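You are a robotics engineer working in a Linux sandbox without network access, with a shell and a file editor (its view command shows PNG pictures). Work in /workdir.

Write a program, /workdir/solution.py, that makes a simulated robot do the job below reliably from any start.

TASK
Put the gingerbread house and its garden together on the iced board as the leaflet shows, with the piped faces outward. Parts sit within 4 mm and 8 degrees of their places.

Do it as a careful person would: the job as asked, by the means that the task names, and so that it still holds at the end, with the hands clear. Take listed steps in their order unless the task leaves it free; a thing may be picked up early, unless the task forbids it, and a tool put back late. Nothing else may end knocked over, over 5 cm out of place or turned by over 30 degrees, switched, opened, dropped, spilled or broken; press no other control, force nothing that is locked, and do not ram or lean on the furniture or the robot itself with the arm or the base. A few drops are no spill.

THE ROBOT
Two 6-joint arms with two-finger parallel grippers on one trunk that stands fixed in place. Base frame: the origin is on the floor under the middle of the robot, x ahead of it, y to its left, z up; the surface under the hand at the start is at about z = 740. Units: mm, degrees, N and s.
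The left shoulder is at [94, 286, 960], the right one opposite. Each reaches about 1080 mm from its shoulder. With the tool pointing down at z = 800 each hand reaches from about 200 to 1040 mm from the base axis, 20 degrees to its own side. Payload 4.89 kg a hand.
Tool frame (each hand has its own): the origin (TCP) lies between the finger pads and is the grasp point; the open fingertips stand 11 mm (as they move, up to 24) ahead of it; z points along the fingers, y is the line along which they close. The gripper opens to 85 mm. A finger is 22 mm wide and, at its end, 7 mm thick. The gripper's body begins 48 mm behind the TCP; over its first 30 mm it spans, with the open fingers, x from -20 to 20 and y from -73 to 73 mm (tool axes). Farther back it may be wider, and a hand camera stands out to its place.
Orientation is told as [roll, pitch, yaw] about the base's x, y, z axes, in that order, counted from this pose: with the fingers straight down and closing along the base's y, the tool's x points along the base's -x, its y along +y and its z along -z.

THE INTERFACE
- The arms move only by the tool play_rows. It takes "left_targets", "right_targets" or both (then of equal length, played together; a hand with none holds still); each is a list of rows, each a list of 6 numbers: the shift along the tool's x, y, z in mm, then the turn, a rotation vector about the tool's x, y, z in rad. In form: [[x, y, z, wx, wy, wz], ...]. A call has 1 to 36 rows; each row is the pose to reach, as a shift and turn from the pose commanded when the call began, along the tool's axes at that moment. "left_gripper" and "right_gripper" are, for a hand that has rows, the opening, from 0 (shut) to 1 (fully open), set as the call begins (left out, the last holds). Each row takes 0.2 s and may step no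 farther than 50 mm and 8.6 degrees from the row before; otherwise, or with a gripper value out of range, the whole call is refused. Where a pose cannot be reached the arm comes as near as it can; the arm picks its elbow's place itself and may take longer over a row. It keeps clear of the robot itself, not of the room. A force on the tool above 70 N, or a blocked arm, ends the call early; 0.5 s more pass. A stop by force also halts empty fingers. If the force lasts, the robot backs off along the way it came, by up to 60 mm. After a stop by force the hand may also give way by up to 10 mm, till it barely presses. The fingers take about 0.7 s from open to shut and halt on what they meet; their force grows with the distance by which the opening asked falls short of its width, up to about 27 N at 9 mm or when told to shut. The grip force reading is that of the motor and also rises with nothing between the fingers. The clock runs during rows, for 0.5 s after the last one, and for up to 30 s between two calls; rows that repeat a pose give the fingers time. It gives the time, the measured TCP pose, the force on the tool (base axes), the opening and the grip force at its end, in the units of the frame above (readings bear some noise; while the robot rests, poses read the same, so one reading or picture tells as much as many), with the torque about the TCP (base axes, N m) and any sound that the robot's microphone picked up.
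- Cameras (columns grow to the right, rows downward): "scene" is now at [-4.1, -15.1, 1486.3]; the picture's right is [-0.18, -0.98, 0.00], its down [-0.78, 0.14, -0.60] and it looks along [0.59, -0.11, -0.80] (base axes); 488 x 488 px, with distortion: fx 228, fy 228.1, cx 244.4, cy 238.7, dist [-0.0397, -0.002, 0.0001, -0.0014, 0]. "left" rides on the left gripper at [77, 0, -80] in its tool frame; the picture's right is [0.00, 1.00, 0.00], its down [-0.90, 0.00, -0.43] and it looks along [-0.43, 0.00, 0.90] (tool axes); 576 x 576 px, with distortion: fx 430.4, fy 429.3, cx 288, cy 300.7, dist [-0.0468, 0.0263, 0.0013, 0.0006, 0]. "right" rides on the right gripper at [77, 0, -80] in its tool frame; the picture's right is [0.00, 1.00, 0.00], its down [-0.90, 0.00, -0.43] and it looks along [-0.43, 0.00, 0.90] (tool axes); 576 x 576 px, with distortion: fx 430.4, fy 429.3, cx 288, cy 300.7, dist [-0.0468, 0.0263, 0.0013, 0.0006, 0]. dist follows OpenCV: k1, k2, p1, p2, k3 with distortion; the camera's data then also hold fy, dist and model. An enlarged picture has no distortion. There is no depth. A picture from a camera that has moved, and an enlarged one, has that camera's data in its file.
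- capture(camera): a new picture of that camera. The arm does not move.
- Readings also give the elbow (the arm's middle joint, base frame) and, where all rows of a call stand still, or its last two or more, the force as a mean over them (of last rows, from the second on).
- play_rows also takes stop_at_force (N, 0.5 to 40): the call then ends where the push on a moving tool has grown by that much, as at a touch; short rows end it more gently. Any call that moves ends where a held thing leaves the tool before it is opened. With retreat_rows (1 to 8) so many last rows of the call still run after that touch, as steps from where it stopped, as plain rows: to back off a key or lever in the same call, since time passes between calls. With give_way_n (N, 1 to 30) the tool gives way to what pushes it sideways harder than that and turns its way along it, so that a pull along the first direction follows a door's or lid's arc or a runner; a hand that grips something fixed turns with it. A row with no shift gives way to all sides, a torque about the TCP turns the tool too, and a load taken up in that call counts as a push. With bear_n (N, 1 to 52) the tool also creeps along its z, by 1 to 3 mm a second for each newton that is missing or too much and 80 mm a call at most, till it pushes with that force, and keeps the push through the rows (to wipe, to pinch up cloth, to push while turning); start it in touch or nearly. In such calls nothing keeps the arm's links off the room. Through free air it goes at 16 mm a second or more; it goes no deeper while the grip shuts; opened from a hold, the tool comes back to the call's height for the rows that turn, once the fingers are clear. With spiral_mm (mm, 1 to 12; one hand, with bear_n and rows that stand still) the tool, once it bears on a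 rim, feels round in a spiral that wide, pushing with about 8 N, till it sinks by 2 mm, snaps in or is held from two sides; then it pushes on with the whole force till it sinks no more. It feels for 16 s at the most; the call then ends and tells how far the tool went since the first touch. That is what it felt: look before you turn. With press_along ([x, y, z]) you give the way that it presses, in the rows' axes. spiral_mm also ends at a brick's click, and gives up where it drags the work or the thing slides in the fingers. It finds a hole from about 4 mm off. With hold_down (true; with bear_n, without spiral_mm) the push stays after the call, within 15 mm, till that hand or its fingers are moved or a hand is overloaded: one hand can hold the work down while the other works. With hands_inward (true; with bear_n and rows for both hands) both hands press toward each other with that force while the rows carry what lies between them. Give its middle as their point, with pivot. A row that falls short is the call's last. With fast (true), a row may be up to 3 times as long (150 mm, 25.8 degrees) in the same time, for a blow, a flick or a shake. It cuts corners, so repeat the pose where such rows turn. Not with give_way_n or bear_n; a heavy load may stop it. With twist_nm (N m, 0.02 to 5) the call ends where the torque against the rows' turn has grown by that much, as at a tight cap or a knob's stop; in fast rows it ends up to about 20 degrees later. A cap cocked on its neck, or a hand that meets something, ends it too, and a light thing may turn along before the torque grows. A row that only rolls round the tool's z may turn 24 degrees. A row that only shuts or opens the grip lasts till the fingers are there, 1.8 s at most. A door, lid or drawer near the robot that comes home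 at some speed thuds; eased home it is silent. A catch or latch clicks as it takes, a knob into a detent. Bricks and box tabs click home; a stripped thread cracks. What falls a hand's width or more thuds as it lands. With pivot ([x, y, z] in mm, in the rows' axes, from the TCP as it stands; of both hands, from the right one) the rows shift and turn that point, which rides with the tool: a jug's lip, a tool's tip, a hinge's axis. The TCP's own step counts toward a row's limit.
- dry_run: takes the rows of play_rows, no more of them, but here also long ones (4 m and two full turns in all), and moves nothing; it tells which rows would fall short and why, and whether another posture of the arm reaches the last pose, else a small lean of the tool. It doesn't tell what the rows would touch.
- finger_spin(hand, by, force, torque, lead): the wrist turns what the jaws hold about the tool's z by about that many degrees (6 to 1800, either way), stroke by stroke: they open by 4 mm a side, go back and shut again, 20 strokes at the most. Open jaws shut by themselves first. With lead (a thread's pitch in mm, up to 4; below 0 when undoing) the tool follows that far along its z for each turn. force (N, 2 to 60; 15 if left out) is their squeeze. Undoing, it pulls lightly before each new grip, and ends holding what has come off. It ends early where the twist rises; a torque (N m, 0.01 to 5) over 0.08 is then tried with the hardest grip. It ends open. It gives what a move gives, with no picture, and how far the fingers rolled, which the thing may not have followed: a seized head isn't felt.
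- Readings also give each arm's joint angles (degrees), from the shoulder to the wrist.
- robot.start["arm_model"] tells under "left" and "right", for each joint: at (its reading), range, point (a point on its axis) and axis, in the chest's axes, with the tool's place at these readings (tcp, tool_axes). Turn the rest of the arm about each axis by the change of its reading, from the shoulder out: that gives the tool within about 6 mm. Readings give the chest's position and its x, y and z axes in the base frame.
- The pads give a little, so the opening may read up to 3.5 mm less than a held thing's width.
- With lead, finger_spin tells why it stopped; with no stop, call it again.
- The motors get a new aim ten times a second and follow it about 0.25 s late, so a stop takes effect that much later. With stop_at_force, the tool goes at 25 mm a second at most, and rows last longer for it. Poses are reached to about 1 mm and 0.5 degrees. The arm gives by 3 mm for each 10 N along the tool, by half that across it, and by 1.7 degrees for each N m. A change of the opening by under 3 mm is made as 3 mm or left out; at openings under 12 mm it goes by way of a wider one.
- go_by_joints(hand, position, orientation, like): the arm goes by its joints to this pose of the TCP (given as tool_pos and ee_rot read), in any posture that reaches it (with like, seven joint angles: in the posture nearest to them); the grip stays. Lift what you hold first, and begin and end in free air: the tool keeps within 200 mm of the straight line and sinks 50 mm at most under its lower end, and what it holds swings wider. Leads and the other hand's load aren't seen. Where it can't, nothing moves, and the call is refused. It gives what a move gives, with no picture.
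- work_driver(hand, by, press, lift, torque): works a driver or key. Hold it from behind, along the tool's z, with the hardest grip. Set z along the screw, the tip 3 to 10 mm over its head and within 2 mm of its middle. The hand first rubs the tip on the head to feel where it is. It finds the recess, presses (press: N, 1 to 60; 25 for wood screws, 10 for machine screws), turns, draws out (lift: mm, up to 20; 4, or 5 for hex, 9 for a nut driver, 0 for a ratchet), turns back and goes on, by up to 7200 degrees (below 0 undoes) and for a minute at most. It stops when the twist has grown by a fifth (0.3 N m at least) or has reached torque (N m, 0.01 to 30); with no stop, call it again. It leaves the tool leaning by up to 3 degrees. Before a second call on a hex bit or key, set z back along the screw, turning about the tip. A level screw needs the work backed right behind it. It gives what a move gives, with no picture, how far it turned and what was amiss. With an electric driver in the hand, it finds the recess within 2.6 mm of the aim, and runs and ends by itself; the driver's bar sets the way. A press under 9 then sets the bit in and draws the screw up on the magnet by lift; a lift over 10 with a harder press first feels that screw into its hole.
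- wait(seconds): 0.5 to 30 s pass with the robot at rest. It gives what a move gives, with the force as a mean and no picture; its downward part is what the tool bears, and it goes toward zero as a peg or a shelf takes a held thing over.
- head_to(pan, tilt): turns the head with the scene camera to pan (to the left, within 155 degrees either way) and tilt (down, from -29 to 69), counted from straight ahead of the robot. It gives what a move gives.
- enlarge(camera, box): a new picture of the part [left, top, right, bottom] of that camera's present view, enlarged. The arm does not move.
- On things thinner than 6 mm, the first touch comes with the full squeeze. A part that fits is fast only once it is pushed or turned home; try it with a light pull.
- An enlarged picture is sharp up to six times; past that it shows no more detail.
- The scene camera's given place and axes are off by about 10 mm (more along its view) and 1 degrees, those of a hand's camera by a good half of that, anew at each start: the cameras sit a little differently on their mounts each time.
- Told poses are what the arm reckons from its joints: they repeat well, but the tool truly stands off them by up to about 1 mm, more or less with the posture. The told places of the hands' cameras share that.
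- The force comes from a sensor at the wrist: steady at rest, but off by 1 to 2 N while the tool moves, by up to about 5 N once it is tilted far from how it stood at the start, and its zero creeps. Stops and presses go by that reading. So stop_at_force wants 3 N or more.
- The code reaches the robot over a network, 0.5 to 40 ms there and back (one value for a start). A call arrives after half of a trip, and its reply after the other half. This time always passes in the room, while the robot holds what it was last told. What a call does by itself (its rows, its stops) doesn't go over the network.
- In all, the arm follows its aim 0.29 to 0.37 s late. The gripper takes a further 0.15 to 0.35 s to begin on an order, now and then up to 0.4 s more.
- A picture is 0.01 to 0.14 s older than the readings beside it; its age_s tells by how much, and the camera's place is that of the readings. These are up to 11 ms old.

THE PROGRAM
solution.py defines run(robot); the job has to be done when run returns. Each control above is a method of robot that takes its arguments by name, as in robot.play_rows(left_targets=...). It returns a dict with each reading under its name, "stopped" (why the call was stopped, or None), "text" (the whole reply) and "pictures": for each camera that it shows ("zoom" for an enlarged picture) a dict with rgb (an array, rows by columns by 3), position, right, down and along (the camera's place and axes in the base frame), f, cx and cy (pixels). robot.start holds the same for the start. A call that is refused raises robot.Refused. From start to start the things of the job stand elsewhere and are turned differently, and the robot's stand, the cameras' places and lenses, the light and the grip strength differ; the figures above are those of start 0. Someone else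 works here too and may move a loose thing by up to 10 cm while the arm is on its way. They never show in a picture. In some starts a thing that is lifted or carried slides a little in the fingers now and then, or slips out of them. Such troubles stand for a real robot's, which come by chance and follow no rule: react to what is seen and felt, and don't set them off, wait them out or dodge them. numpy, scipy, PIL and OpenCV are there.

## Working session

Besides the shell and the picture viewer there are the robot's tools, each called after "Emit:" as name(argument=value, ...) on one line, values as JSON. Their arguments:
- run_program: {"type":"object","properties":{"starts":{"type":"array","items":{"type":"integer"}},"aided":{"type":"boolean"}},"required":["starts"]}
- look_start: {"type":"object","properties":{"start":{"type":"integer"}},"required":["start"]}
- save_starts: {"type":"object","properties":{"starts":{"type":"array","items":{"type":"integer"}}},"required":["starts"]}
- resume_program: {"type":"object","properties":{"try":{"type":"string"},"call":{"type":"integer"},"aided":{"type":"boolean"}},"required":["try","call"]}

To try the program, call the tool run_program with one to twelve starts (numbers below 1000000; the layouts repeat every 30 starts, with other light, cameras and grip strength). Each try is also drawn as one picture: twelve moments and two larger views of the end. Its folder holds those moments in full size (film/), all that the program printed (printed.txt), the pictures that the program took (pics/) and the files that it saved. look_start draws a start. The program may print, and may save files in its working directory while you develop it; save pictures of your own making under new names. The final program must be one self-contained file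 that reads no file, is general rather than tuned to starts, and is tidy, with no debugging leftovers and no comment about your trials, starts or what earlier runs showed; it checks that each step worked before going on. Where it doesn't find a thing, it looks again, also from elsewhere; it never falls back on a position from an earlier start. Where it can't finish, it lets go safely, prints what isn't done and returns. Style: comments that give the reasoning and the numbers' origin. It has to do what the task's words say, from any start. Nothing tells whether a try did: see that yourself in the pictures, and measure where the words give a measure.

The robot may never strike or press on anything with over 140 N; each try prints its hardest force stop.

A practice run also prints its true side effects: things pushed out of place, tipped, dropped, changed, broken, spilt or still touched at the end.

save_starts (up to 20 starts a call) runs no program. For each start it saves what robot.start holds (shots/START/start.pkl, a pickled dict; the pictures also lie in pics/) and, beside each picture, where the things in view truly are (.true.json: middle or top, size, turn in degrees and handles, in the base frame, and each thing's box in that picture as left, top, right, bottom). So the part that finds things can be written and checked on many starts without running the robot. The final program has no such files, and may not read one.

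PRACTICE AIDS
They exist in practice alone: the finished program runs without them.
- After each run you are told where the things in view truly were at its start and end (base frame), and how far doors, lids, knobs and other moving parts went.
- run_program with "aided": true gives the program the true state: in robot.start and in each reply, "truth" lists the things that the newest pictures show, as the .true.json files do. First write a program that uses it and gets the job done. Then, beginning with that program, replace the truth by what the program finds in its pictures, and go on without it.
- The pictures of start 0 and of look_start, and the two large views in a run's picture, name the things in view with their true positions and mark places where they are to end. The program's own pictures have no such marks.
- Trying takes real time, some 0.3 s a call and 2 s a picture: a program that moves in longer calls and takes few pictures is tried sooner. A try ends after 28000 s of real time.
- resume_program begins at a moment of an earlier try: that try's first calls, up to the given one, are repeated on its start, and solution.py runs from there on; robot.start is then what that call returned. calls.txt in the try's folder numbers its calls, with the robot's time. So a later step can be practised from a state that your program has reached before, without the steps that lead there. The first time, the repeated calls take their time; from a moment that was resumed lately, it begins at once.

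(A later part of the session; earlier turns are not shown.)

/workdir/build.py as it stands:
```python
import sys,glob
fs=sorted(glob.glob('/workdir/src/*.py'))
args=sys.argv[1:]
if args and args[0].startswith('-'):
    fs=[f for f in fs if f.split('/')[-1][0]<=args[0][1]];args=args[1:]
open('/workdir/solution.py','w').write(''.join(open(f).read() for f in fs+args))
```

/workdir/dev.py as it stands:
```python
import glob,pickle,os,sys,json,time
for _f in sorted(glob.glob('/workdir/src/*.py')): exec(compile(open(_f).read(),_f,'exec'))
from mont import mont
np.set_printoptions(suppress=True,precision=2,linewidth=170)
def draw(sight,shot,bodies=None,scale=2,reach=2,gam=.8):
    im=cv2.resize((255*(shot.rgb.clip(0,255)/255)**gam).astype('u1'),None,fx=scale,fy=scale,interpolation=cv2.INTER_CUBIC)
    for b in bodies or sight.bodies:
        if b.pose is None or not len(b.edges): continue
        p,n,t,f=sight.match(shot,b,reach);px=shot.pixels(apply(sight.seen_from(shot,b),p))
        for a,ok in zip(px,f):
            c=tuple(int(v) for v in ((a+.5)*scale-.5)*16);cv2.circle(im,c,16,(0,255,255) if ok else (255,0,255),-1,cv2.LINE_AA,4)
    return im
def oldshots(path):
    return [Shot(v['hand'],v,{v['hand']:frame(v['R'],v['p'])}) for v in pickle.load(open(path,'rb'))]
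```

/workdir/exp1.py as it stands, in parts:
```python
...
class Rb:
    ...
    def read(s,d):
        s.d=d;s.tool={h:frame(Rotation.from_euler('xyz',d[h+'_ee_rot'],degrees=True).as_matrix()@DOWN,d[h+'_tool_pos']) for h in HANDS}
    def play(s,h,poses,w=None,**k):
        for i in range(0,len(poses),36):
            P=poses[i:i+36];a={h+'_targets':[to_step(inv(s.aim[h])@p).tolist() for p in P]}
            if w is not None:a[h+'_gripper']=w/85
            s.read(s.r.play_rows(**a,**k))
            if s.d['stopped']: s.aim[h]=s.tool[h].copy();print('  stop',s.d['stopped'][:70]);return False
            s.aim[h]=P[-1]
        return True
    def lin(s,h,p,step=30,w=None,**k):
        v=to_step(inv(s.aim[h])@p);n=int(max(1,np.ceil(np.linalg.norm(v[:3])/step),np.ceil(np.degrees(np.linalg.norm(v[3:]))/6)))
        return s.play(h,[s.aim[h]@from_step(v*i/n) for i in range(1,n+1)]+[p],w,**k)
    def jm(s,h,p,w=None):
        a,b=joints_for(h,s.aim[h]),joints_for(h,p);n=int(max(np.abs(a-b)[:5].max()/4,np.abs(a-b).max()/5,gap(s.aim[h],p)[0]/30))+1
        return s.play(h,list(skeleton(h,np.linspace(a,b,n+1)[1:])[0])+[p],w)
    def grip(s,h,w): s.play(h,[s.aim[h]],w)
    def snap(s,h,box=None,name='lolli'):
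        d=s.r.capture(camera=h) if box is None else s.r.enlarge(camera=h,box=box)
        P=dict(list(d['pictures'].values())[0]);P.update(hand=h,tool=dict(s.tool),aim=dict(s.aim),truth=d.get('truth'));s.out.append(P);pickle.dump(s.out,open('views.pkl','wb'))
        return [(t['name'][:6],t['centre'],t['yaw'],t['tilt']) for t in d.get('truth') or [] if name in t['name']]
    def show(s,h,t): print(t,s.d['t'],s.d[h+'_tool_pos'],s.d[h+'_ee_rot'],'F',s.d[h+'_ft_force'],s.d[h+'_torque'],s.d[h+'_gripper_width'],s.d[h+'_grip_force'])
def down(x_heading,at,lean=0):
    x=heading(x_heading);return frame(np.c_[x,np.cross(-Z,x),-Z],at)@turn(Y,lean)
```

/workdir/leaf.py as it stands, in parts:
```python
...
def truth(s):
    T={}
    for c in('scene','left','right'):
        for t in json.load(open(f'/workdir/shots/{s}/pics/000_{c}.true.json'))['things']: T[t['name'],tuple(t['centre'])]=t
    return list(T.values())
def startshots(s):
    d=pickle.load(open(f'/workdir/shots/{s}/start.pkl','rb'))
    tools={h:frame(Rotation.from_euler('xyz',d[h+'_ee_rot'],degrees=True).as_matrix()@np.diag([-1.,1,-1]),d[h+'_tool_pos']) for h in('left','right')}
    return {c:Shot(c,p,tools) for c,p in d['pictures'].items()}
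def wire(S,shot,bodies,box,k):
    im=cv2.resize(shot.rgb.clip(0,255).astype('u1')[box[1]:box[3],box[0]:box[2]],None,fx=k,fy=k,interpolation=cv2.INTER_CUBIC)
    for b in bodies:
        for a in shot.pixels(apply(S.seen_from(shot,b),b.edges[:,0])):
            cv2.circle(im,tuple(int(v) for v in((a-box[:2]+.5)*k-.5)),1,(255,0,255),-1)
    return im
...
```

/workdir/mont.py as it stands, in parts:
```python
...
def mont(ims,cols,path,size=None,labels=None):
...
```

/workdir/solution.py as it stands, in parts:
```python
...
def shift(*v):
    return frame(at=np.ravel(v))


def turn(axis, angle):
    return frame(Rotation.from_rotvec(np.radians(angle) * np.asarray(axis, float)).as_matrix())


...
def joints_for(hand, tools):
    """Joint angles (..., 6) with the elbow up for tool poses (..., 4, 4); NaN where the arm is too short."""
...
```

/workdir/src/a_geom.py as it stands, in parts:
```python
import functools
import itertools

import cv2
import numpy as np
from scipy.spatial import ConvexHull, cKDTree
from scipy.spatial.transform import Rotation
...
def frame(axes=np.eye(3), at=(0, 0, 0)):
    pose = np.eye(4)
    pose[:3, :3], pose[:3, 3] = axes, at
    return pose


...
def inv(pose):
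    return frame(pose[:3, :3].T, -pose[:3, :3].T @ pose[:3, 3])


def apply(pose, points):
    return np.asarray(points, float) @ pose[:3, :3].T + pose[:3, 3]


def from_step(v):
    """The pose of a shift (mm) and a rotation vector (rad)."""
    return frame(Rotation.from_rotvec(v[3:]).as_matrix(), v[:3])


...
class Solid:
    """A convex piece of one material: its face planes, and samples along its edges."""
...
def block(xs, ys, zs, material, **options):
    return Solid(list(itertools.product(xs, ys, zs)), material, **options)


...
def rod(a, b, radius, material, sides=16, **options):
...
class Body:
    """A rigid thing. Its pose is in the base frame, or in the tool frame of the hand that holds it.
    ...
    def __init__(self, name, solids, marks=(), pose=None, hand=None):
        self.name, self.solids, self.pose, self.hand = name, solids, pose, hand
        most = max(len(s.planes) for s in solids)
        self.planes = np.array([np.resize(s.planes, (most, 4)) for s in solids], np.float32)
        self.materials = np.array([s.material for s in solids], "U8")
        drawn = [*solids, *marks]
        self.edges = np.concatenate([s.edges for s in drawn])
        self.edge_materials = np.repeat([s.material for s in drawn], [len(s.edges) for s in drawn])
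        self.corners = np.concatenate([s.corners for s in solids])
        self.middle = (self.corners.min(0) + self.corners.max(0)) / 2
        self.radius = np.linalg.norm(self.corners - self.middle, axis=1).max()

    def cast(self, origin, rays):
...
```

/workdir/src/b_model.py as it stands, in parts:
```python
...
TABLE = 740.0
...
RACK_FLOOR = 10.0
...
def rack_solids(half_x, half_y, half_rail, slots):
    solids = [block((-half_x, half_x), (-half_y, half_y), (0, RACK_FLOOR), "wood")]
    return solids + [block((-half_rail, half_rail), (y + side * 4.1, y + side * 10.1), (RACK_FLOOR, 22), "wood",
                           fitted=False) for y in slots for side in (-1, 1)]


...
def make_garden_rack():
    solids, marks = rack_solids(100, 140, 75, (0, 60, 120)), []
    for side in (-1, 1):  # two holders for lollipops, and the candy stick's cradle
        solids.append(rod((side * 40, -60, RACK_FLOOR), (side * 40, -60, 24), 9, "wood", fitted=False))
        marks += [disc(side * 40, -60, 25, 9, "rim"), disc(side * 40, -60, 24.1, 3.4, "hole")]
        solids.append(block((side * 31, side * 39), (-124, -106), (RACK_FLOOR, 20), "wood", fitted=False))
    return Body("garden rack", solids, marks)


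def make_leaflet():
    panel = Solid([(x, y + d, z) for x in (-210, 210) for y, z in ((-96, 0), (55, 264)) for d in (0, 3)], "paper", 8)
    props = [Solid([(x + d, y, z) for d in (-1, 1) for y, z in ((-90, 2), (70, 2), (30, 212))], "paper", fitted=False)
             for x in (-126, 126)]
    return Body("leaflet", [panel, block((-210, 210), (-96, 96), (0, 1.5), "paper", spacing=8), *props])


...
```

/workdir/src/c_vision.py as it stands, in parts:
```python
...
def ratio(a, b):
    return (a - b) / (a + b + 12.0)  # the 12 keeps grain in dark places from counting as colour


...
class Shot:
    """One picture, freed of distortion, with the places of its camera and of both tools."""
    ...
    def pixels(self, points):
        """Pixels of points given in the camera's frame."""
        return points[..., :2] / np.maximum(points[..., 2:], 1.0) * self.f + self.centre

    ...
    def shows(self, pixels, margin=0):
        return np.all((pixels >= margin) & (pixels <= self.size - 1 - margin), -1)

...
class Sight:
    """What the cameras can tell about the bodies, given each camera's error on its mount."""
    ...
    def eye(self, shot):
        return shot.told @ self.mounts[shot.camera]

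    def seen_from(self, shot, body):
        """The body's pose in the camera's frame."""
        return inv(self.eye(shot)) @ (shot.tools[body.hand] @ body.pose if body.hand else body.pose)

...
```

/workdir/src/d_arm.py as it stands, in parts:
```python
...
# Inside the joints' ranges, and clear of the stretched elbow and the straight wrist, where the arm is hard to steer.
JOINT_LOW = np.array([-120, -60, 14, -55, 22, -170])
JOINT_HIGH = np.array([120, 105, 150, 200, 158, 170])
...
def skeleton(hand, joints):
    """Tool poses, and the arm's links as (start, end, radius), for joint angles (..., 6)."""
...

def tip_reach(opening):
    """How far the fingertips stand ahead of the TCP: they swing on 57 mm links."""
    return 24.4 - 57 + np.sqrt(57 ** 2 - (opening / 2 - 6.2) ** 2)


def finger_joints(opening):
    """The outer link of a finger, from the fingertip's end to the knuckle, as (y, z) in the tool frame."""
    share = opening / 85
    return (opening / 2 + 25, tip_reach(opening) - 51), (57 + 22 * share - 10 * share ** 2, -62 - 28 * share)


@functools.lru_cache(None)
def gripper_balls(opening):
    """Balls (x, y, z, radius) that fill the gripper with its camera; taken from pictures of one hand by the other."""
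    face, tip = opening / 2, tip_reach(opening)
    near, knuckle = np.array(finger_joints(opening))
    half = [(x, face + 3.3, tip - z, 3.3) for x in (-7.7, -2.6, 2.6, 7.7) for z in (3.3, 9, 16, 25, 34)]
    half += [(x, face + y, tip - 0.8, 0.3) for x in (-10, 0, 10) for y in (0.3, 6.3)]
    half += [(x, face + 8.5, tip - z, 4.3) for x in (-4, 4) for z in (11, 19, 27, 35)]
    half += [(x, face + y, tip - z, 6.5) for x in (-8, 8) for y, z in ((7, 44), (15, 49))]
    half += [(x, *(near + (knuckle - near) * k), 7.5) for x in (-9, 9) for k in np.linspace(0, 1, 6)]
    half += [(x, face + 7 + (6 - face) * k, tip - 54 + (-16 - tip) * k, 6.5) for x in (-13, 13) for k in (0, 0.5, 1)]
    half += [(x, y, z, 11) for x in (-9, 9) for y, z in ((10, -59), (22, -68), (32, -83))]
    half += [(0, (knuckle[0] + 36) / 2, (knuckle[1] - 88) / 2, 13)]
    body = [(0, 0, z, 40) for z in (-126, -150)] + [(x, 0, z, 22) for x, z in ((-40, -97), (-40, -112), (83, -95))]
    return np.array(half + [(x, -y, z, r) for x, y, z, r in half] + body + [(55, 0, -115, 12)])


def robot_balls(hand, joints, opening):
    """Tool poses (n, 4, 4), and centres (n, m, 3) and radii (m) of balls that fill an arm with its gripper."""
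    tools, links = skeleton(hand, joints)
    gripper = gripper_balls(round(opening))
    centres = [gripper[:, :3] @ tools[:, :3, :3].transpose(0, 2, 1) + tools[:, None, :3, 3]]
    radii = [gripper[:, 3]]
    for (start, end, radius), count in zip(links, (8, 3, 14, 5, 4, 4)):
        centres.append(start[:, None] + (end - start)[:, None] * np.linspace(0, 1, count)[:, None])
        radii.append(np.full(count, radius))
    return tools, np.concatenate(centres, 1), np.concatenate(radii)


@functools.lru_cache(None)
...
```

Emit:
run_program(starts=[23], aided=true)

```text
start 23: the program crashed; ended at 18 s after 14 calls; force stops 0; side effects: ginger red broken; picture: runs/011_start23/film.png
truly, at the start (base frame, mm): iced cake board middle [785.0, -214.0, 755.0], turned 78.0 degrees; gingerbread wall middle [930.0, -501.0, 785.0], turned 99.0 degrees; door gable middle [811.0, -520.0, 812.0], turned 99.0 degrees; gingerbread roof middle [756.0, 81.0, 797.0], turned 89.0 degrees; gingerbread wall middle [871.0, -511.0, 785.0], turned 99.0 degrees; window gable middle [752.0, -530.0, 812.0], turned 99.0 degrees; gingerbread roof middle [696.0, 82.0, 797.0], turned 89.0 degrees; tall tree biscuit middle [815.0, 10.0, 794.0], turned 89.0 degrees; short tree biscuit middle [817.0, 150.0, 780.0], turned 89.0 degrees; red lollipop middle [629.0, 60.0, 748.0], turned -92.0 degrees; yellow lollipop middle [865.0, 11.0, 758.0], turned -108.0 degrees; candy stick middle [931.0, 78.0, 765.0], turned 89.0 degrees; leaflet middle [537.0, -233.0, 873.0], turned 92.0 degrees; biscuit rack middle [841.0, -515.0, 751.0], turned 99.0 degrees
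truly, at the end (base frame, mm): iced cake board middle [785.0, -214.0, 755.0], turned 78.0 degrees; gingerbread wall middle [930.0, -501.0, 785.0], turned 99.0 degrees; door gable middle [811.0, -520.0, 812.0], turned 99.0 degrees; gingerbread roof middle [756.0, 81.0, 797.0], turned 89.0 degrees; gingerbread wall middle [871.0, -511.0, 785.0], turned 99.0 degrees; window gable middle [752.0, -530.0, 812.0], turned 99.0 degrees; gingerbread roof middle [696.0, 82.0, 797.0], turned 89.0 degrees; tall tree biscuit middle [815.0, 10.0, 794.0], turned 89.0 degrees; red lollipop middle [630.0, 60.0, 748.0], turned -89.0 degrees; candy stick middle [931.0, 78.0, 765.0], turned 89.0 degrees; leaflet middle [537.0, -233.0, 873.0], turned 92.0 degrees; biscuit rack middle [841.0, -515.0, 751.0], turned 99.0 degrees; biscuit rack middle [816.0, 80.0, 752.0], turned 89.0 degrees
[('red lo', [629.0, 60.0, 748.0], -92.0, 80), ('yellow', [865.0, 11.0, 758.0], -108.0, 80)]
stick 10.0 [637.1, 60.3, 766.6] [-0.2, 0.0, -1.0] F [0.1, 0.1, 0.4] [0.01, 0.02, 0.0] 4.3 28.5
lifted 11.5 [637.2, 60.4, 806.9] [-0.2, 0.0, -1.0] F [-0.1, 0.2, 0.2] [-0.03, -0.02, -0.01] 4.0 28.2
[('red lo', [630.0, 60.0, 788.0], -89.0, 80)]
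[('red lo', [630.0, 60.0, 748.0], -89.0, 80)]
Traceback (most recent call last):
  File "solution.py", line 648, in run
    G=down(163,np.array([848,17,752.+24.4]));hover(G,32)
                                             ~~~~~^^^^^^
  File "solution.py", line 644, in hover
    R.jm(h,shift(0,0,1080-R.aim[h][2,3])@R.aim[h]);R.jm(h,shift(0,0,1080-G[2,3])@G,w);R.jm(h,shift(0,0,120)@G);R.lin(h,shift(0,0,50)@G);print(R.snap(h,box));R.lin(h,G,15)
                                                   ~~~~^^^^^^^^^^^^^^^^^^^^^^^^^^^^^^
  File "solution.py", line 631, in jm
    a,b=joints_for(h,s.aim[h]),joints_for(h,p);n=int(max(np.abs(a-b)[:5].max()/4,np.abs(a-b).max()/5,gap(s.aim[h],p)[0]/30))+1
                                                 ~~~^^^^^^^^^^^^^^^^^^^^^^^^^^^^^^^^^^^^^^^^^^^^^^^^^^^^^^^^^^^^^^^^^^^^^^^^
ValueError: cannot convert float NaN to integer
```

```bash
cd /workdir && cat > v1.py <<'E'
from tw import *
V=pickle.load(open('runs/011_start23/views.pkl','rb'))
g=lambda im:(255*(im/255.)**.7).astype('u1')
mont([g(v['rgb']) for v in V],3,'pics/a.png',size=400)
E
python v1.py; cat runs/011_start23/calls.txt | cut -c1-200
cat > exp2.py <<'E'
def run(robot):
    R=Rb(robot);h='left';box=[188,140,388,340]
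    def hover(G,w):
        R.jm(h,shift(0,0,960-R.aim[h][2,3])@R.aim[h]);R.jm(h,shift(0,0,960-G[2,3])@G,w);R.jm(h,shift(0,0,120)@G);R.lin(h,shift(0,0,50)@G);print(R.snap(h,box));R.lin(h,G,15)
    def back(G,w):
        R.lin(h,shift(0,0,40)@G,15);R.show(h,'lifted');print(R.snap(h));R.lin(h,G,10);R.grip(h,w);R.lin(h,shift(0,0,50)@G);print(R.snap(h,box))
    G=down(179,np.array([611,60.5,742.+24.4]));hover(G,32)
    for w in(24,23.3,22.6,22):
        R.grip(h,30);R.play(h,[G]*3,w);R.show(h,'ball %g'%w);R.snap(h,[208,290,368,450])
    back(G,32)
    G=down(163,np.array([848,17,752.+24.4]));hover(G,32)
    for w in(21,):
        R.grip(h,30);R.play(h,[G]*3,w);R.show(h,'ball %g'%w);R.snap(h,[208,290,368,450])
    back(G,32)
    G=down(-91,np.array([931,78,765.]))@turn(Y,-25)@shift(0,0,-17);print(joints_for(h,G));R.jm(h,shift(0,0,100)@R.aim[h]);R.jm(h,shift(0,0,120)@G,25);R.lin(h,G,15);R.grip(h,0);R.show(h,'candy');back(G,25)
E
python build.py -d exp1.py exp2.py; python - <<'E'
exec(open('/workdir/solution.py').read())
for a in(-91,89):
  for l in(25,-25):
    G=down(a,np.array([931,78,765.]))@turn(Y,l)@shift(0,0,-17);print(a,l,G[:3,2],joints_for('left',G),joints_for('left',shift(0,0,120)@G))
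print(joints_for('left',down(163,np.array([848,17,960]))))
E
```

```text
1 1.1 s play_rows
2 3.5 s play_rows
3 5.7 s play_rows
4 7.1 s play_rows
5 7.2 s enlarge
6 8.8 s play_rows
7 10.0 s play_rows
8 11.5 s play_rows
9 11.5 s capture
10 13.2 s play_rows
11 14.6 s play_rows
12 15.8 s play_rows
13 15.8 s enlarge
14 18.5 s play_rows
-91 25 [-0.01 -0.42 -0.91] [  6.39  74.44  27.13 104.08  65.12  95.94] [ 6.39 70.99 16.53 90.03 65.12 95.94]
-91 -25 [ 0.01  0.42 -0.91] [ 19.59    nan    nan    nan 113.61 110.36] [ 19.59    nan    nan    nan 113.61 110.36]
89 25 [ 0.01  0.42 -0.91] [ 19.59    nan    nan    nan 113.61 -69.64] [ 19.59    nan    nan    nan 113.61 -69.64]
89 -25 [-0.01 -0.42 -0.91] [  6.39  74.44  27.13 104.08  65.12 -84.06] [  6.39  70.99  16.53  90.03  65.12 -84.06]
[18.38 66.43 12.97 79.4  90.    1.38]
```

View /workdir/pics/a.png

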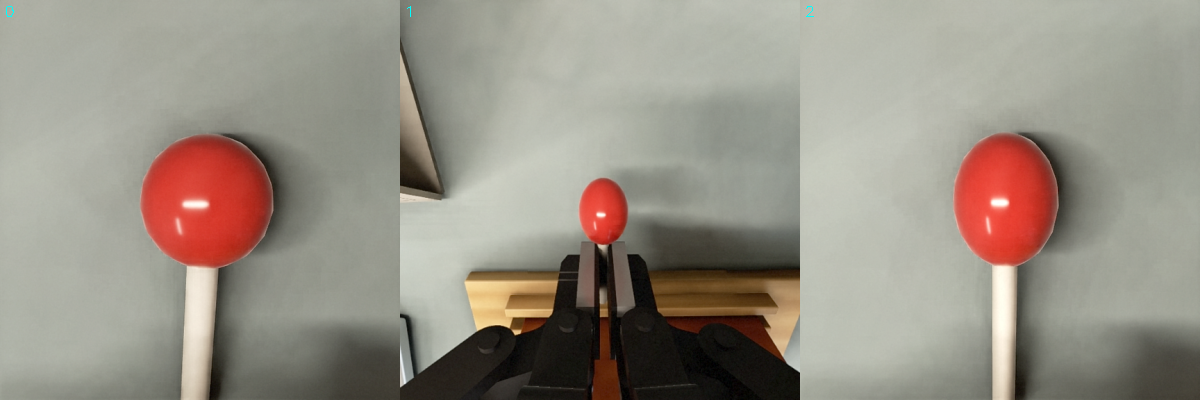

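```bash
cd /workdir && sed -i 's/765.\]))@turn(Y,-25)/765.]))@turn(Y,28)/; s/960-R.aim/940-R.aim/; s/960-G/930-G/; s/R.jm(h,shift(0,0,100)@R.aim\[h\]);R.jm(h,shift(0,0,120)@G,25)/R.jm(h,shift(0,0,100)@R.aim[h]);R.jm(h,shift(0,0,120)@G,25)/' exp2.py && python build.py -d exp1.py exp2.py
```

```text
(no output)
```

Emit:
run_program(starts=[23], aided=true)

```text
start 23: the program ran to its end; ended at 61 s after 49 calls; force stops 0; side effects: none; picture: runs/012_start23/film.png
truly, at the start (base frame, mm): iced cake board middle [785.0, -214.0, 755.0], turned 78.0 degrees; gingerbread wall middle [930.0, -501.0, 785.0], turned 99.0 degrees; door gable middle [811.0, -520.0, 812.0], turned 99.0 degrees; gingerbread roof middle [756.0, 81.0, 797.0], turned 89.0 degrees; gingerbread wall middle [871.0, -511.0, 785.0], turned 99.0 degrees; window gable middle [752.0, -530.0, 812.0], turned 99.0 degrees; gingerbread roof middle [696.0, 82.0, 797.0], turned 89.0 degrees; tall tree biscuit middle [815.0, 10.0, 794.0], turned 89.0 degrees; short tree biscuit middle [817.0, 150.0, 780.0], turned 89.0 degrees; red lollipop middle [629.0, 60.0, 748.0], turned -92.0 degrees; yellow lollipop middle [865.0, 11.0, 758.0], turned -108.0 degrees; candy stick middle [931.0, 78.0, 765.0], turned 89.0 degrees; leaflet middle [537.0, -233.0, 873.0], turned 92.0 degrees; biscuit rack middle [841.0, -515.0, 751.0], turned 99.0 degrees
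truly, at the end (base frame, mm): iced cake board middle [785.0, -214.0, 755.0], turned 78.0 degrees; gingerbread wall middle [930.0, -501.0, 785.0], turned 99.0 degrees; door gable middle [811.0, -520.0, 812.0], turned 99.0 degrees; gingerbread roof middle [756.0, 81.0, 797.0], turned 89.0 degrees; gingerbread wall middle [871.0, -511.0, 785.0], turned 99.0 degrees; window gable middle [752.0, -530.0, 812.0], turned 99.0 degrees; gingerbread roof middle [696.0, 82.0, 797.0], turned 89.0 degrees; tall tree biscuit middle [815.0, 10.0, 794.0], turned 89.0 degrees; short tree biscuit middle [817.0, 150.0, 780.0], turned 89.0 degrees; gingerbread fence middle [816.0, 80.0, 768.0], turned 89.0 degrees; red lollipop middle [630.0, 59.0, 748.0], turned -91.0 degrees; yellow lollipop middle [865.0, 12.0, 758.0], turned -108.0 degrees; candy stick middle [931.0, 78.0, 765.0], turned 89.0 degrees; biscuit rack middle [816.0, 80.0, 752.0], turned 89.0 degrees; leaflet middle [537.0, -233.0, 873.0], turned 92.0 degrees; biscuit rack middle [841.0, -515.0, 751.0], turned 99.0 degrees
[('red lo', [629.0, 60.0, 748.0], -92.0, 80), ('yellow', [865.0, 11.0, 758.0], -108.0, 80)]
ball 24 11.7 [610.9, 60.0, 766.8] [-0.1, 0.2, -1.0] F [0.5, -0.2, 0.7] [0.05, 0.06, 0.01] 24.4 0.1
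ball 23.3 14.4 [610.9, 60.0, 766.8] [-0.1, 0.2, -1.0] F [0.0, -0.5, 0.5] [0.08, 0.0, 0.01] 23.2 0.1
ball 22.6 17.1 [610.9, 60.0, 766.7] [-0.1, 0.2, -1.0] F [0.1, -0.1, 0.5] [0.03, 0.01, 0.02] 22.3 0.2
ball 22 20.0 [610.9, 60.0, 766.8] [-0.1, 0.2, -1.0] F [0.3, -0.3, 0.5] [0.05, 0.04, 0.01] 22.3 0.2
lifted 21.5 [610.7, 60.4, 806.5] [-0.1, 0.2, -1.0] F [0.1, -0.3, -0.1] [0.04, 0.0, -0.01] 22.3 0.6
[('red lo', [629.0, 59.0, 788.0], -91.0, 80)]
[('red lo', [630.0, 59.0, 748.0], -91.0, 80)]
[('red lo', [630.0, 59.0, 748.0], -91.0, 80), ('yellow', [865.0, 11.0, 758.0], -108.0, 80)]
  stop stopped in row 3 (left hand): the held thing left the tool; the comman
ball 21 39.6 [848.4, 17.1, 776.7] [0.2, -0.1, -17.2] F [0.0, -0.2, 0.9] [0.02, 0.0, 0.0] 21.1 0.2
lifted 41.1 [847.8, 17.1, 817.1] [0.2, -0.1, -17.2] F [0.0, 0.0, 0.6] [0.01, 0.0, -0.02] 21.1 0.2
[('red lo', [630.0, 59.0, 748.0], -91.0, 80), ('yellow', [865.0, 12.0, 797.0], -108.0, 79)]
[('red lo', [630.0, 59.0, 748.0], -91.0, 80), ('yellow', [865.0, 12.0, 758.0], -108.0, 80)]
[  5.61  74.    28.94 105.38  62.1   95.22]
candy 55.4 [930.9, 86.1, 780.1] [0.0, 28.0, 89.1] F [0.7, 0.2, 0.4] [0.04, 0.09, -0.04] 9.6 31.7
lifted 56.8 [930.9, 86.1, 819.8] [0.0, 28.0, 89.1] F [0.3, 0.2, 0.1] [0.02, 0.06, -0.03] 9.6 31.8
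[('red lo', [630.0, 59.0, 748.0], -91.0, 80), ('yellow', [865.0, 12.0, 758.0], -108.0, 80)]
[('red lo', [630.0, 59.0, 748.0], -91.0, 80), ('yellow', [865.0, 12.0, 758.0], -108.0, 80)]
```

```bash
cd /workdir && cat > exp2.py <<'E'
def run(robot):
    R=Rb(robot);h='left';box=[188,140,388,340]
    def hover(G,w):
        R.jm(h,shift(0,0,940-R.aim[h][2,3])@R.aim[h]);R.jm(h,shift(0,0,930-G[2,3])@G,w);R.jm(h,shift(0,0,120)@G);R.lin(h,shift(0,0,50)@G);R.lin(h,G,15)
    G=down(179,np.array([611,60.5,742.+24.4]));hover(G,32);R.snap(h,[208,290,368,450])
    for w in(22,21.5,21,20.5,20,19.5,19,18,17,16):
        R.play(h,[G]*3,w);a=R.d['left_gripper_width'],R.d['left_grip_force'];R.read(robot.wait(seconds=1));b=R.d['left_gripper_width'],R.d['left_grip_force']
        R.lin(h,shift(0,0,20)@G,10);c=R.d['left_gripper_width'],R.d['left_grip_force'];t=R.snap(h,[208,290,368,450],'red');R.lin(h,G,10)
        R.grip(h,32);R.snap(h,[208,290,368,450]);print(w,a,b,c,t,[k for k in R.d if 'sound' in k or 'heard' in k])
    R.lin(h,shift(0,0,50)@G)
E
python build.py -d exp1.py exp2.py
```

```text
(no output)
```

Emit:
run_program(starts=[53], aided=true)

```text
start 53: the program ran to its end; ended at 80 s after 77 calls; force stops 0; side effects: none; picture: runs/013_start53/film.png
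truly, at the start (base frame, mm): iced cake board middle [785.0, -214.0, 755.0], turned 78.0 degrees; gingerbread wall middle [930.0, -501.0, 785.0], turned 99.0 degrees; door gable middle [811.0, -520.0, 812.0], turned 99.0 degrees; gingerbread roof middle [756.0, 81.0, 797.0], turned 89.0 degrees; gingerbread wall middle [871.0, -511.0, 785.0], turned 99.0 degrees; window gable middle [752.0, -530.0, 812.0], turned 99.0 degrees; gingerbread roof middle [696.0, 82.0, 797.0], turned 89.0 degrees; tall tree biscuit middle [815.0, 10.0, 794.0], turned 89.0 degrees; short tree biscuit middle [817.0, 150.0, 780.0], turned 89.0 degrees; gingerbread fence middle [816.0, 80.0, 768.0], turned 89.0 degrees; red lollipop middle [629.0, 60.0, 748.0], turned -92.0 degrees; yellow lollipop middle [865.0, 11.0, 758.0], turned -108.0 degrees; candy stick middle [931.0, 78.0, 765.0], turned 89.0 degrees; leaflet middle [537.0, -233.0, 873.0], turned 92.0 degrees; biscuit rack middle [816.0, 80.0, 752.0], turned 89.0 degrees
truly, at the end (base frame, mm): iced cake board middle [785.0, -214.0, 755.0], turned 78.0 degrees; gingerbread wall middle [930.0, -501.0, 785.0], turned 99.0 degrees; door gable middle [811.0, -520.0, 812.0], turned 99.0 degrees; gingerbread roof middle [756.0, 81.0, 797.0], turned 89.0 degrees; gingerbread wall middle [871.0, -511.0, 785.0], turned 99.0 degrees; window gable middle [752.0, -530.0, 812.0], turned 99.0 degrees; gingerbread roof middle [696.0, 82.0, 797.0], turned 89.0 degrees; tall tree biscuit middle [815.0, 10.0, 794.0], turned 89.0 degrees; short tree biscuit middle [817.0, 150.0, 780.0], turned 89.0 degrees; gingerbread fence middle [816.0, 80.0, 768.0], turned 89.0 degrees; red lollipop middle [630.0, 60.0, 748.0], turned -92.0 degrees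; yellow lollipop middle [865.0, 11.0, 758.0], turned -108.0 degrees; candy stick middle [931.0, 78.0, 765.0], turned 89.0 degrees; biscuit rack middle [816.0, 80.0, 752.0], turned 89.0 degrees; leaflet middle [537.0, -233.0, 873.0], turned 92.0 degrees
22 (22.3, 1.1) (22.3, 1.3) (22.3, 1.4) [('red lo', [630.0, 59.0, 768.0], -92.0, 80)] []
21.5 (22.1, 2.8) (22.1, 2.0) (22.1, 2.6) [('red lo', [630.0, 59.0, 768.0], -92.0, 80)] []
21 (22.1, 3.4) (22.1, 3.1) (22.1, 3.0) [('red lo', [630.0, 59.0, 768.0], -92.0, 80)] []
20.5 (22.1, 3.1) (22.1, 3.7) (22.1, 2.7) [('red lo', [630.0, 60.0, 768.0], -92.0, 80)] []
20 (21.1, 4.3) (21.1, 3.7) (21.1, 4.3) [('red lo', [630.0, 59.0, 768.0], -92.0, 80)] []
19.5 (21.1, 4.0) (21.1, 4.3) (21.1, 4.5) [('red lo', [630.0, 59.0, 768.0], -91.0, 80)] []
19 (20.9, 8.3) (20.9, 8.0) (20.9, 7.8) [('red lo', [630.0, 59.0, 768.0], -92.0, 80)] []
18 (20.9, 7.7) (20.9, 7.3) (20.9, 7.7) [('red lo', [630.0, 59.0, 768.0], -92.0, 80)] []
17 (20.9, 11.2) (20.9, 11.2) (20.9, 11.7) [('red lo', [630.0, 60.0, 768.0], -92.0, 80)] []
16 (20.4, 15.1) (20.4, 14.8) (20.4, 15.2) [('red lo', [630.0, 60.0, 768.0], -92.0, 80)] []
```

```bash
cd /workdir && cat > v1.py <<'E'
from tw import *
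V=pickle.load(open(sorted(glob.glob('runs/*/views.pkl'))[-1],'rb'))
g=lambda im:(255*(im/255.)**.7).astype('u1')
mont([g(v['rgb']) for v in V],7,'pics/a.png',size=250)
for v in V[::2]:
    c=v['rgb'].astype(float);m=(ratio(c[...,0],c[...,1])>.3)&(c[...,0]>25);print(np.sort(m.sum(1))[-10:].mean(),end=' ')
E
python v1.py
```

```text
259.7 254.3 251.7 254.7 255.8 250.5 252.2 251.3 243.7 241.1 246.5 
```

View /workdir/pics/a.png

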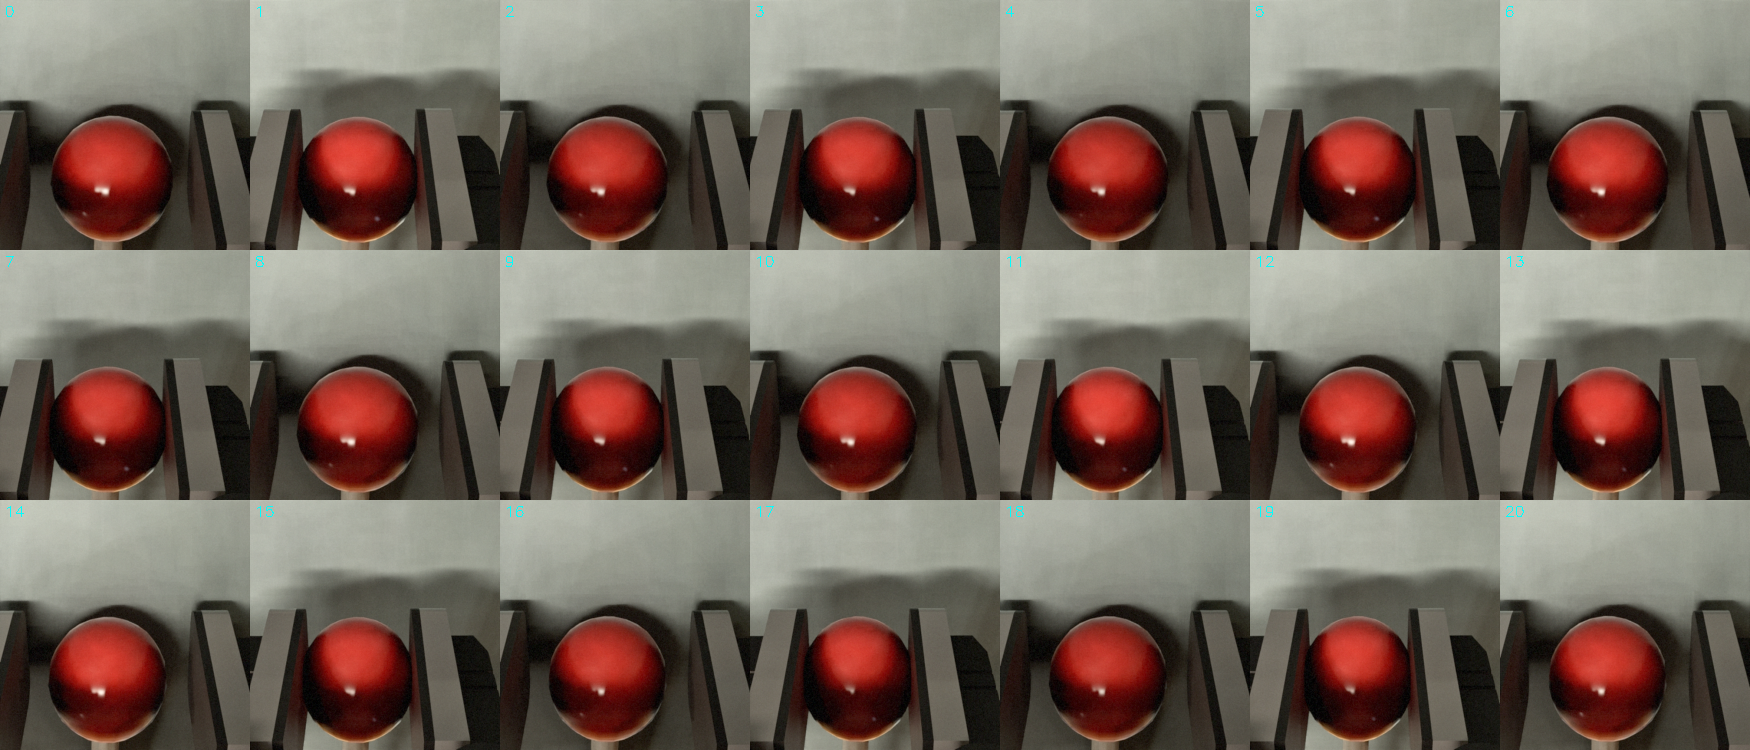

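```bash
cd /workdir
cat > v1.py <<'E'
from tw import *
V=pickle.load(open('runs/009_start0/views.pkl','rb'))
ims=[]
for i,v in enumerate(V[:12]):
    if v['hand']!='left' or v['zoom']: continue
    tools={k:frame(R,p) for k,(p,R) in v['tools'].items()};sh=Shot('left',v,tools);S=Sight();S.mounts['left']=from_step(np.r_[-1,-1.3,1.6,np.radians([.12,.45,.28])])
    T=inv(S.eye(sh))@tools['right'];B=gripper_balls(round(v['w']));c=apply(T,B[:,:3]);px=sh.pixels(c);k=2.2
    m=sh.pixels(apply(T,[0,0,-70])).astype(int);x0,y0=(m-[180,180]).clip(0,216)
    im=cv2.resize((255*(sh.rgb.clip(0,255)/255)**.5).astype('u1')[y0:y0+360,x0:x0+360],None,fx=k,fy=k,interpolation=cv2.INTER_CUBIC)
    M=np.zeros(im.shape[:2],'u1')
    for p,r,z in zip(px,B[:,3],c[:,2]): cv2.circle(M,tuple(int(a) for a in (p-[x0,y0]+.5)*k),int(r*sh.f/z*k),255,-1)
    cv2.drawContours(im,cv2.findContours(M,cv2.RETR_LIST,cv2.CHAIN_APPROX_NONE)[0],-1,(255,0,255),1)
    ims.append(im)
mont([ims[i] for i in(0,1,2,3,4,5)],3,'pics/a.png',size=660)
E
python v1.py
```

```text
(no output)
```

View /workdir/pics/a.png

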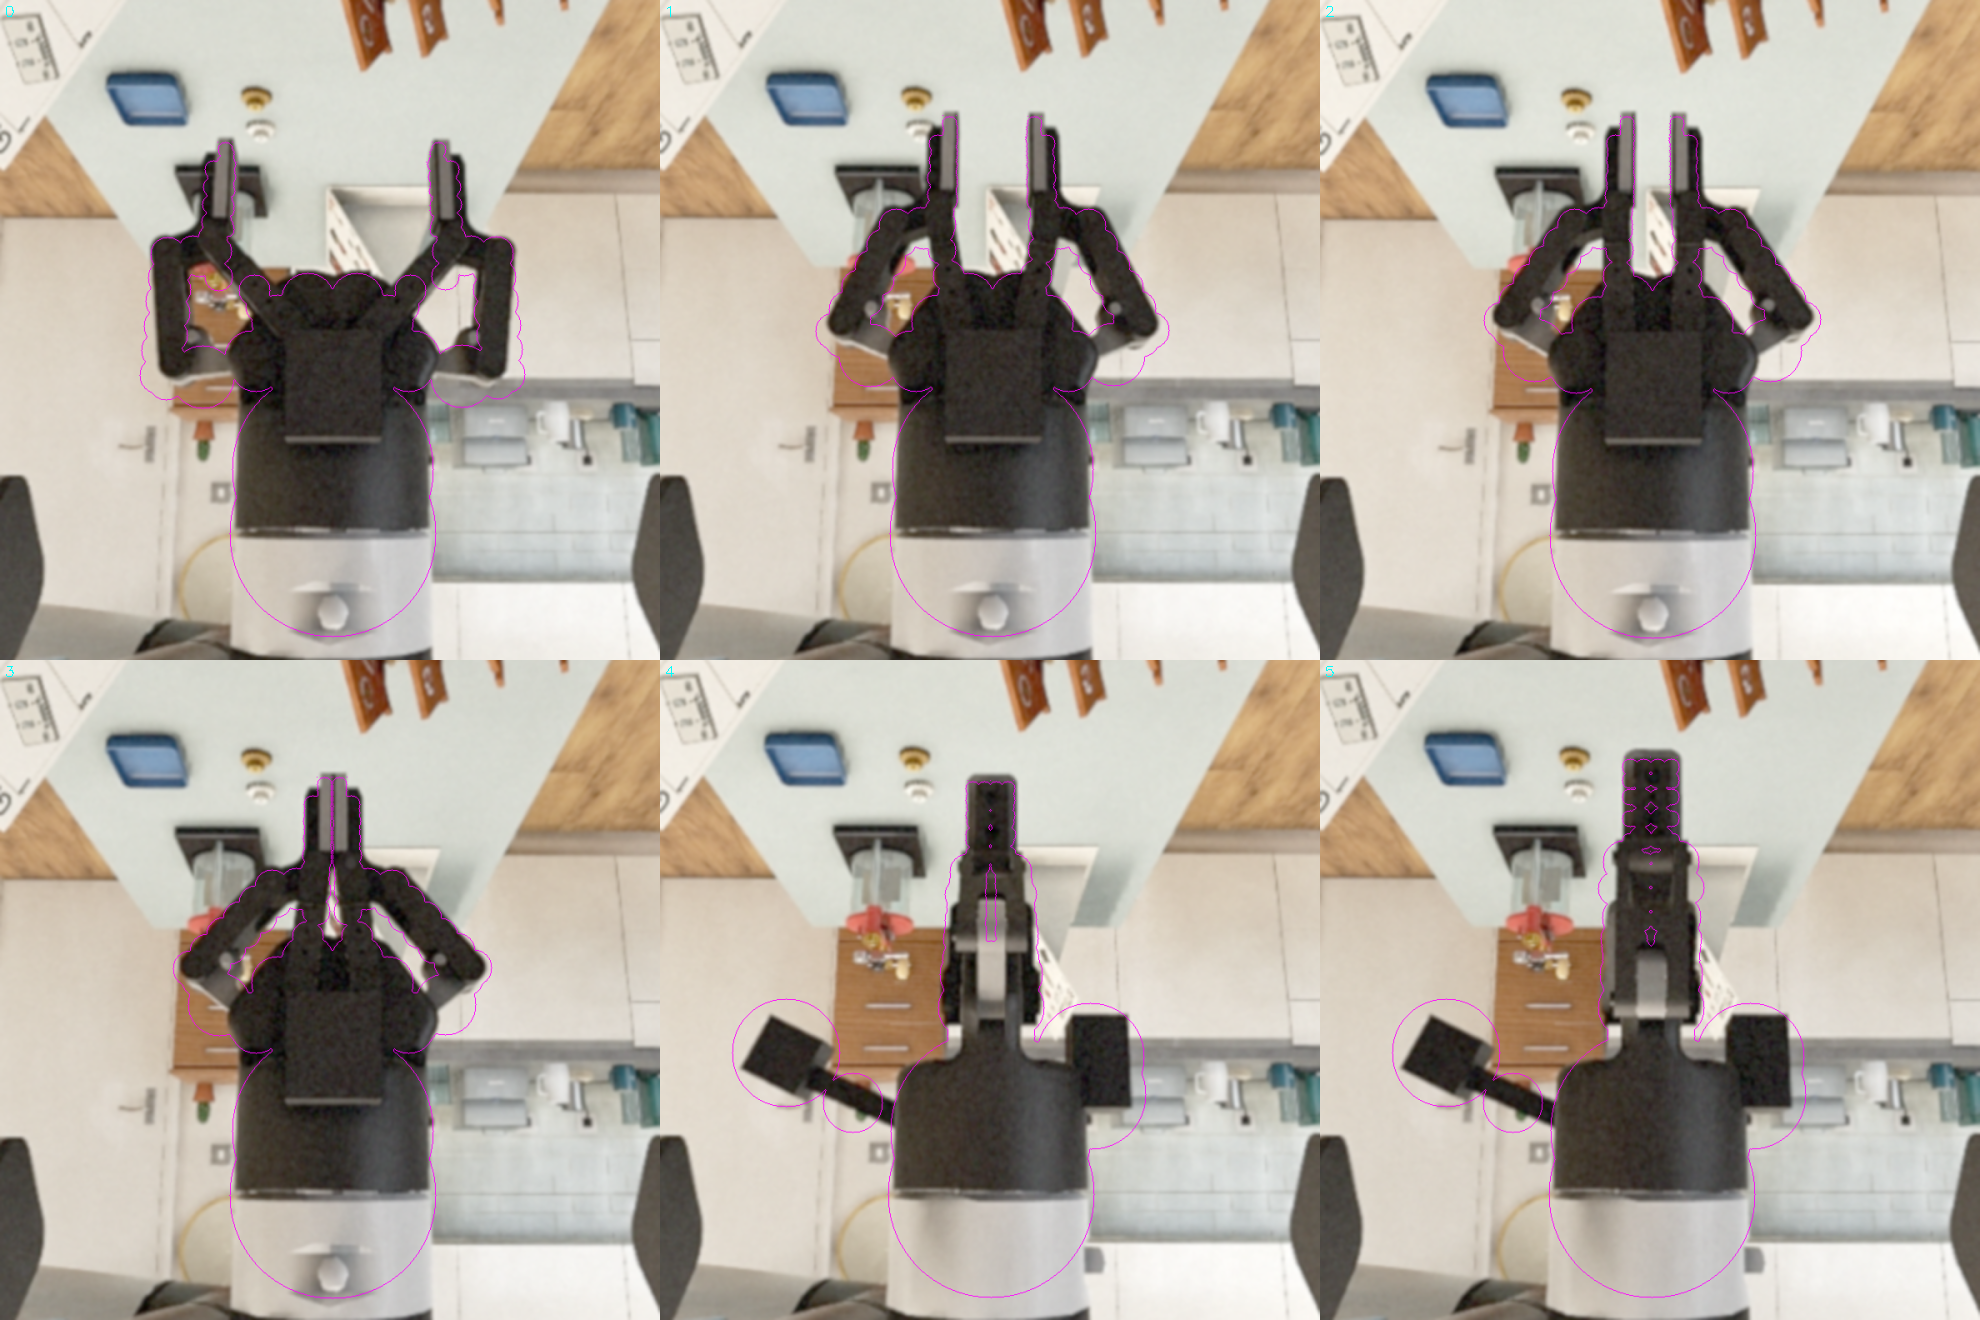

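```bash
cd /workdir && python - <<'E'
s=open('src/d_arm.py').read()
a=s.index('def tip_reach')
s=s[:a]+'''def tip_reach(opening):
    """How far the fingertips stand ahead of the TCP: they swing on 57.5 mm links, from 11 when open to 24."""
    return np.sqrt(57.5 ** 2 - (opening / 2 - 5.7) ** 2) - 33.1


@functools.lru_cache(None)
def gripper(hand, opening):
    """The gripper with its camera, as measured on pictures of one hand taken by the other."""
    def bar(a, b, half_width):
        return [(x, y + 6.5 * np.cos(t), z + 6.5 * np.sin(t))
                for x in (-half_width, half_width) for y, z in (a, b) for t in np.arange(8) * np.pi / 4]

    face, tip, crank = opening / 2, tip_reach(opening), np.radians(39 - 45.8 * opening / 85)
    knuckle = (30.6 + 31.7 * np.cos(crank), -83.5 + 31.7 * np.sin(crank))
    bone = ((7.5, 7, 6), (7.5, 12.5, 8), (13.5, 31, 48), (13.5, 31, 56), (13.5, 2, 50))
    finger = [list(itertools.product((-11, 11), (face, face + 7), (tip - 37.5, tip))),
              [(side * x, face + y, tip - z) for x, y, z in bone for side in (-1, 1)],
              bar((face + 25.5, tip - 51), knuckle, 14), bar((13.2, -77.5), (face + 7.5, tip - 44.5), 19.5),
              bar((30.6, -83.5), knuckle, 6)]
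    rest = [[(x, side * y, z) for x in (-16, 16) for side in (-1, 1) for y, z in ((14, -48), (43, -78), (38, -100))],
            list(itertools.product((-56, -30), (-17, 17), (-121, -83))),
            [(x, y, z) for y in (-14, 14) for x, z in ((86, -83), (62, -94), (37, -126), (73, -118), (98, -105))]]
    pieces = [np.multiply(piece, (1, side, 1)) for piece in finger for side in (-1, 1)] + rest
    solids = [Solid(piece, "finger", fitted=False) for piece in pieces]
    return Body("gripper", solids + [rod((0, 0, -100), (0, 0, -165), 39, "finger", fitted=False)], (), np.eye(4), hand)


@functools.lru_cache(None)
def skin(body):
    """Points about 6 mm apart on a body's surface, with all its corners."""
    points = [body.corners]
    for solid in body.solids:
        for a, b, c in solid.corners[ConvexHull(solid.corners).simplices]:
            u, v = np.meshgrid(*(np.linspace(0, 1, int(np.linalg.norm(p - a) / 3) + 2) for p in (b, c)))
            points.append((a + u[..., None] * (b - a) + v[..., None] * (c - a))[u + v <= 1.001])
    points = np.concatenate(points)
    kept = np.unique(np.round(points / 6), axis=0, return_index=True)[1]
    return points[np.union1d(kept, np.arange(len(body.corners)))]


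def clearance(points, radius, bodies, far):
    """The least gap of balls of a radius (one, or one each) to the table and the bodies, up to `far`."""
    radius = np.broadcast_to(radius, points.shape[:-1]).ravel()
    points = points.reshape(-1, 3)
    least = min(far, np.min(points[:, 2] - radius) - TABLE)
    low, high = points.min(0) - radius.max(), points.max(0) + radius.max()
    for body in bodies:
        middle = apply(body.pose, body.middle)
        if np.linalg.norm(middle - middle.clip(low, high)) - body.radius < least:
            local = apply(inv(body.pose), points)
            near = (np.abs(local - body.middle) - body.half).max(1) - radius < least
            if near.any():
                least = min(least, np.min(body.distance(local[near]) - radius[near]))
    return least


def arm_clearance(hand, joints, bodies, far):
    """The least gap of an arm's links, taken as strings of balls, for joint angles (n, 6)."""
    centres, radii = [], []
    for (start, end, radius), count in zip(skeleton(hand, joints)[1], (8, 3, 14, 5, 4, 4)):
        centres.append(start[:, None] + (end - start)[:, None] * np.linspace(0, 1, count)[:, None])
        radii += [radius] * count
    return clearance(np.concatenate(centres, 1), np.array(radii), bodies, far)


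def swept(points, poses):
    """Points (m, 3) as they stand at each of some poses (n, 4, 4)."""
    poses = np.asarray(poses)
    return points @ poses[:, :3, :3].transpose(0, 2, 1) + poses[:, None, :3, 3]
'''
s=s.replace("JOINT_LOW = np.array([-120, -60, 14, -55, 22, -170])","JOINT_LOW = np.array([-120, -60, 8, -55, 22, -170])")
open('src/d_arm.py','w').write(s)
s=open('src/a_geom.py').read()
s=s.replace('''        self.radius = np.linalg.norm(self.corners - self.middle, axis=1).max()
''','''        self.half = self.corners.max(0) - self.middle
        self.radius = np.linalg.norm(self.corners - self.middle, axis=1).max()

    def distance(self, points):
        """How far points in the body's frame lie outside it; somewhat too little beside a sharp edge."""
        least = np.full(len(points), np.inf)
        for solid in self.solids:
            least = np.minimum(least, (solid.planes[:, :3] @ points.T + solid.planes[:, 3:]).max(0))
        return least
''').replace("import itertools\n","import heapq\nimport itertools\n").replace("ConvexHull, cKDTree","ConvexHull")
open('src/a_geom.py','w').write(s)
s=open('src/b_model.py').read()
s=s.replace("(y + side * 4.1, y + side * 10.1)","(y + side * 4.6, y + side * 10.6)")
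s=s.replace('''block((side * 31, side * 39), (-124, -106), (RACK_FLOOR, 20)''','''block((side * 31, side * 39), (-125, -105), (RACK_FLOOR, 25)''')
open('src/b_model.py','w').write(s)
E
cat > v1.py <<'E'
from leaf import *
# leaflet shape from hand-camera views
SH=oldshots('runs/007_start0/views.pkl');S=Sight();S.mounts['right']=from_step(np.r_[1.6,-1.2,-12,np.radians([-.15,.35,.4])]);S.mounts['left']=from_step(np.r_[-1,-1.3,1.6,np.radians([.12,.45,.28])])
L=make_leaflet();L.pose=shift(392,-126,740)@turn(Z,94)
L=Body('l',[Solid(s.corners,'p',6) for s in L.solids],pose=L.pose)
ims=[]
for sh in SH[::5]:
    px=sh.pixels(apply(S.seen_from(sh,L),L.edges[:,0]));n=(sh.shows(px)&(apply(S.seen_from(sh,L),L.edges[:,0])[:,2]>30)).sum()
    if n>90: ims.append((n,wire(S,sh,[L],np.array([0,0,576,576]),1)))
ims=[i for n,i in sorted(ims,key=lambda a:-a[0])[:3]]
for s in(0,8,18):
    t=[t for t in truth(s) if t['name']=='leaflet'][0];L.pose=shift(*t['centre'][:2],740)@turn(Z,t['yaw']);S=Sight()
    sh=startshots(s)['right' if s else 'left'];ims.append(wire(S,sh,[L],np.array([0,0,576,576]),1))
mont(ims,3,'pics/a.png',size=576)
E
python v1.py
```

```text
(no output)
```

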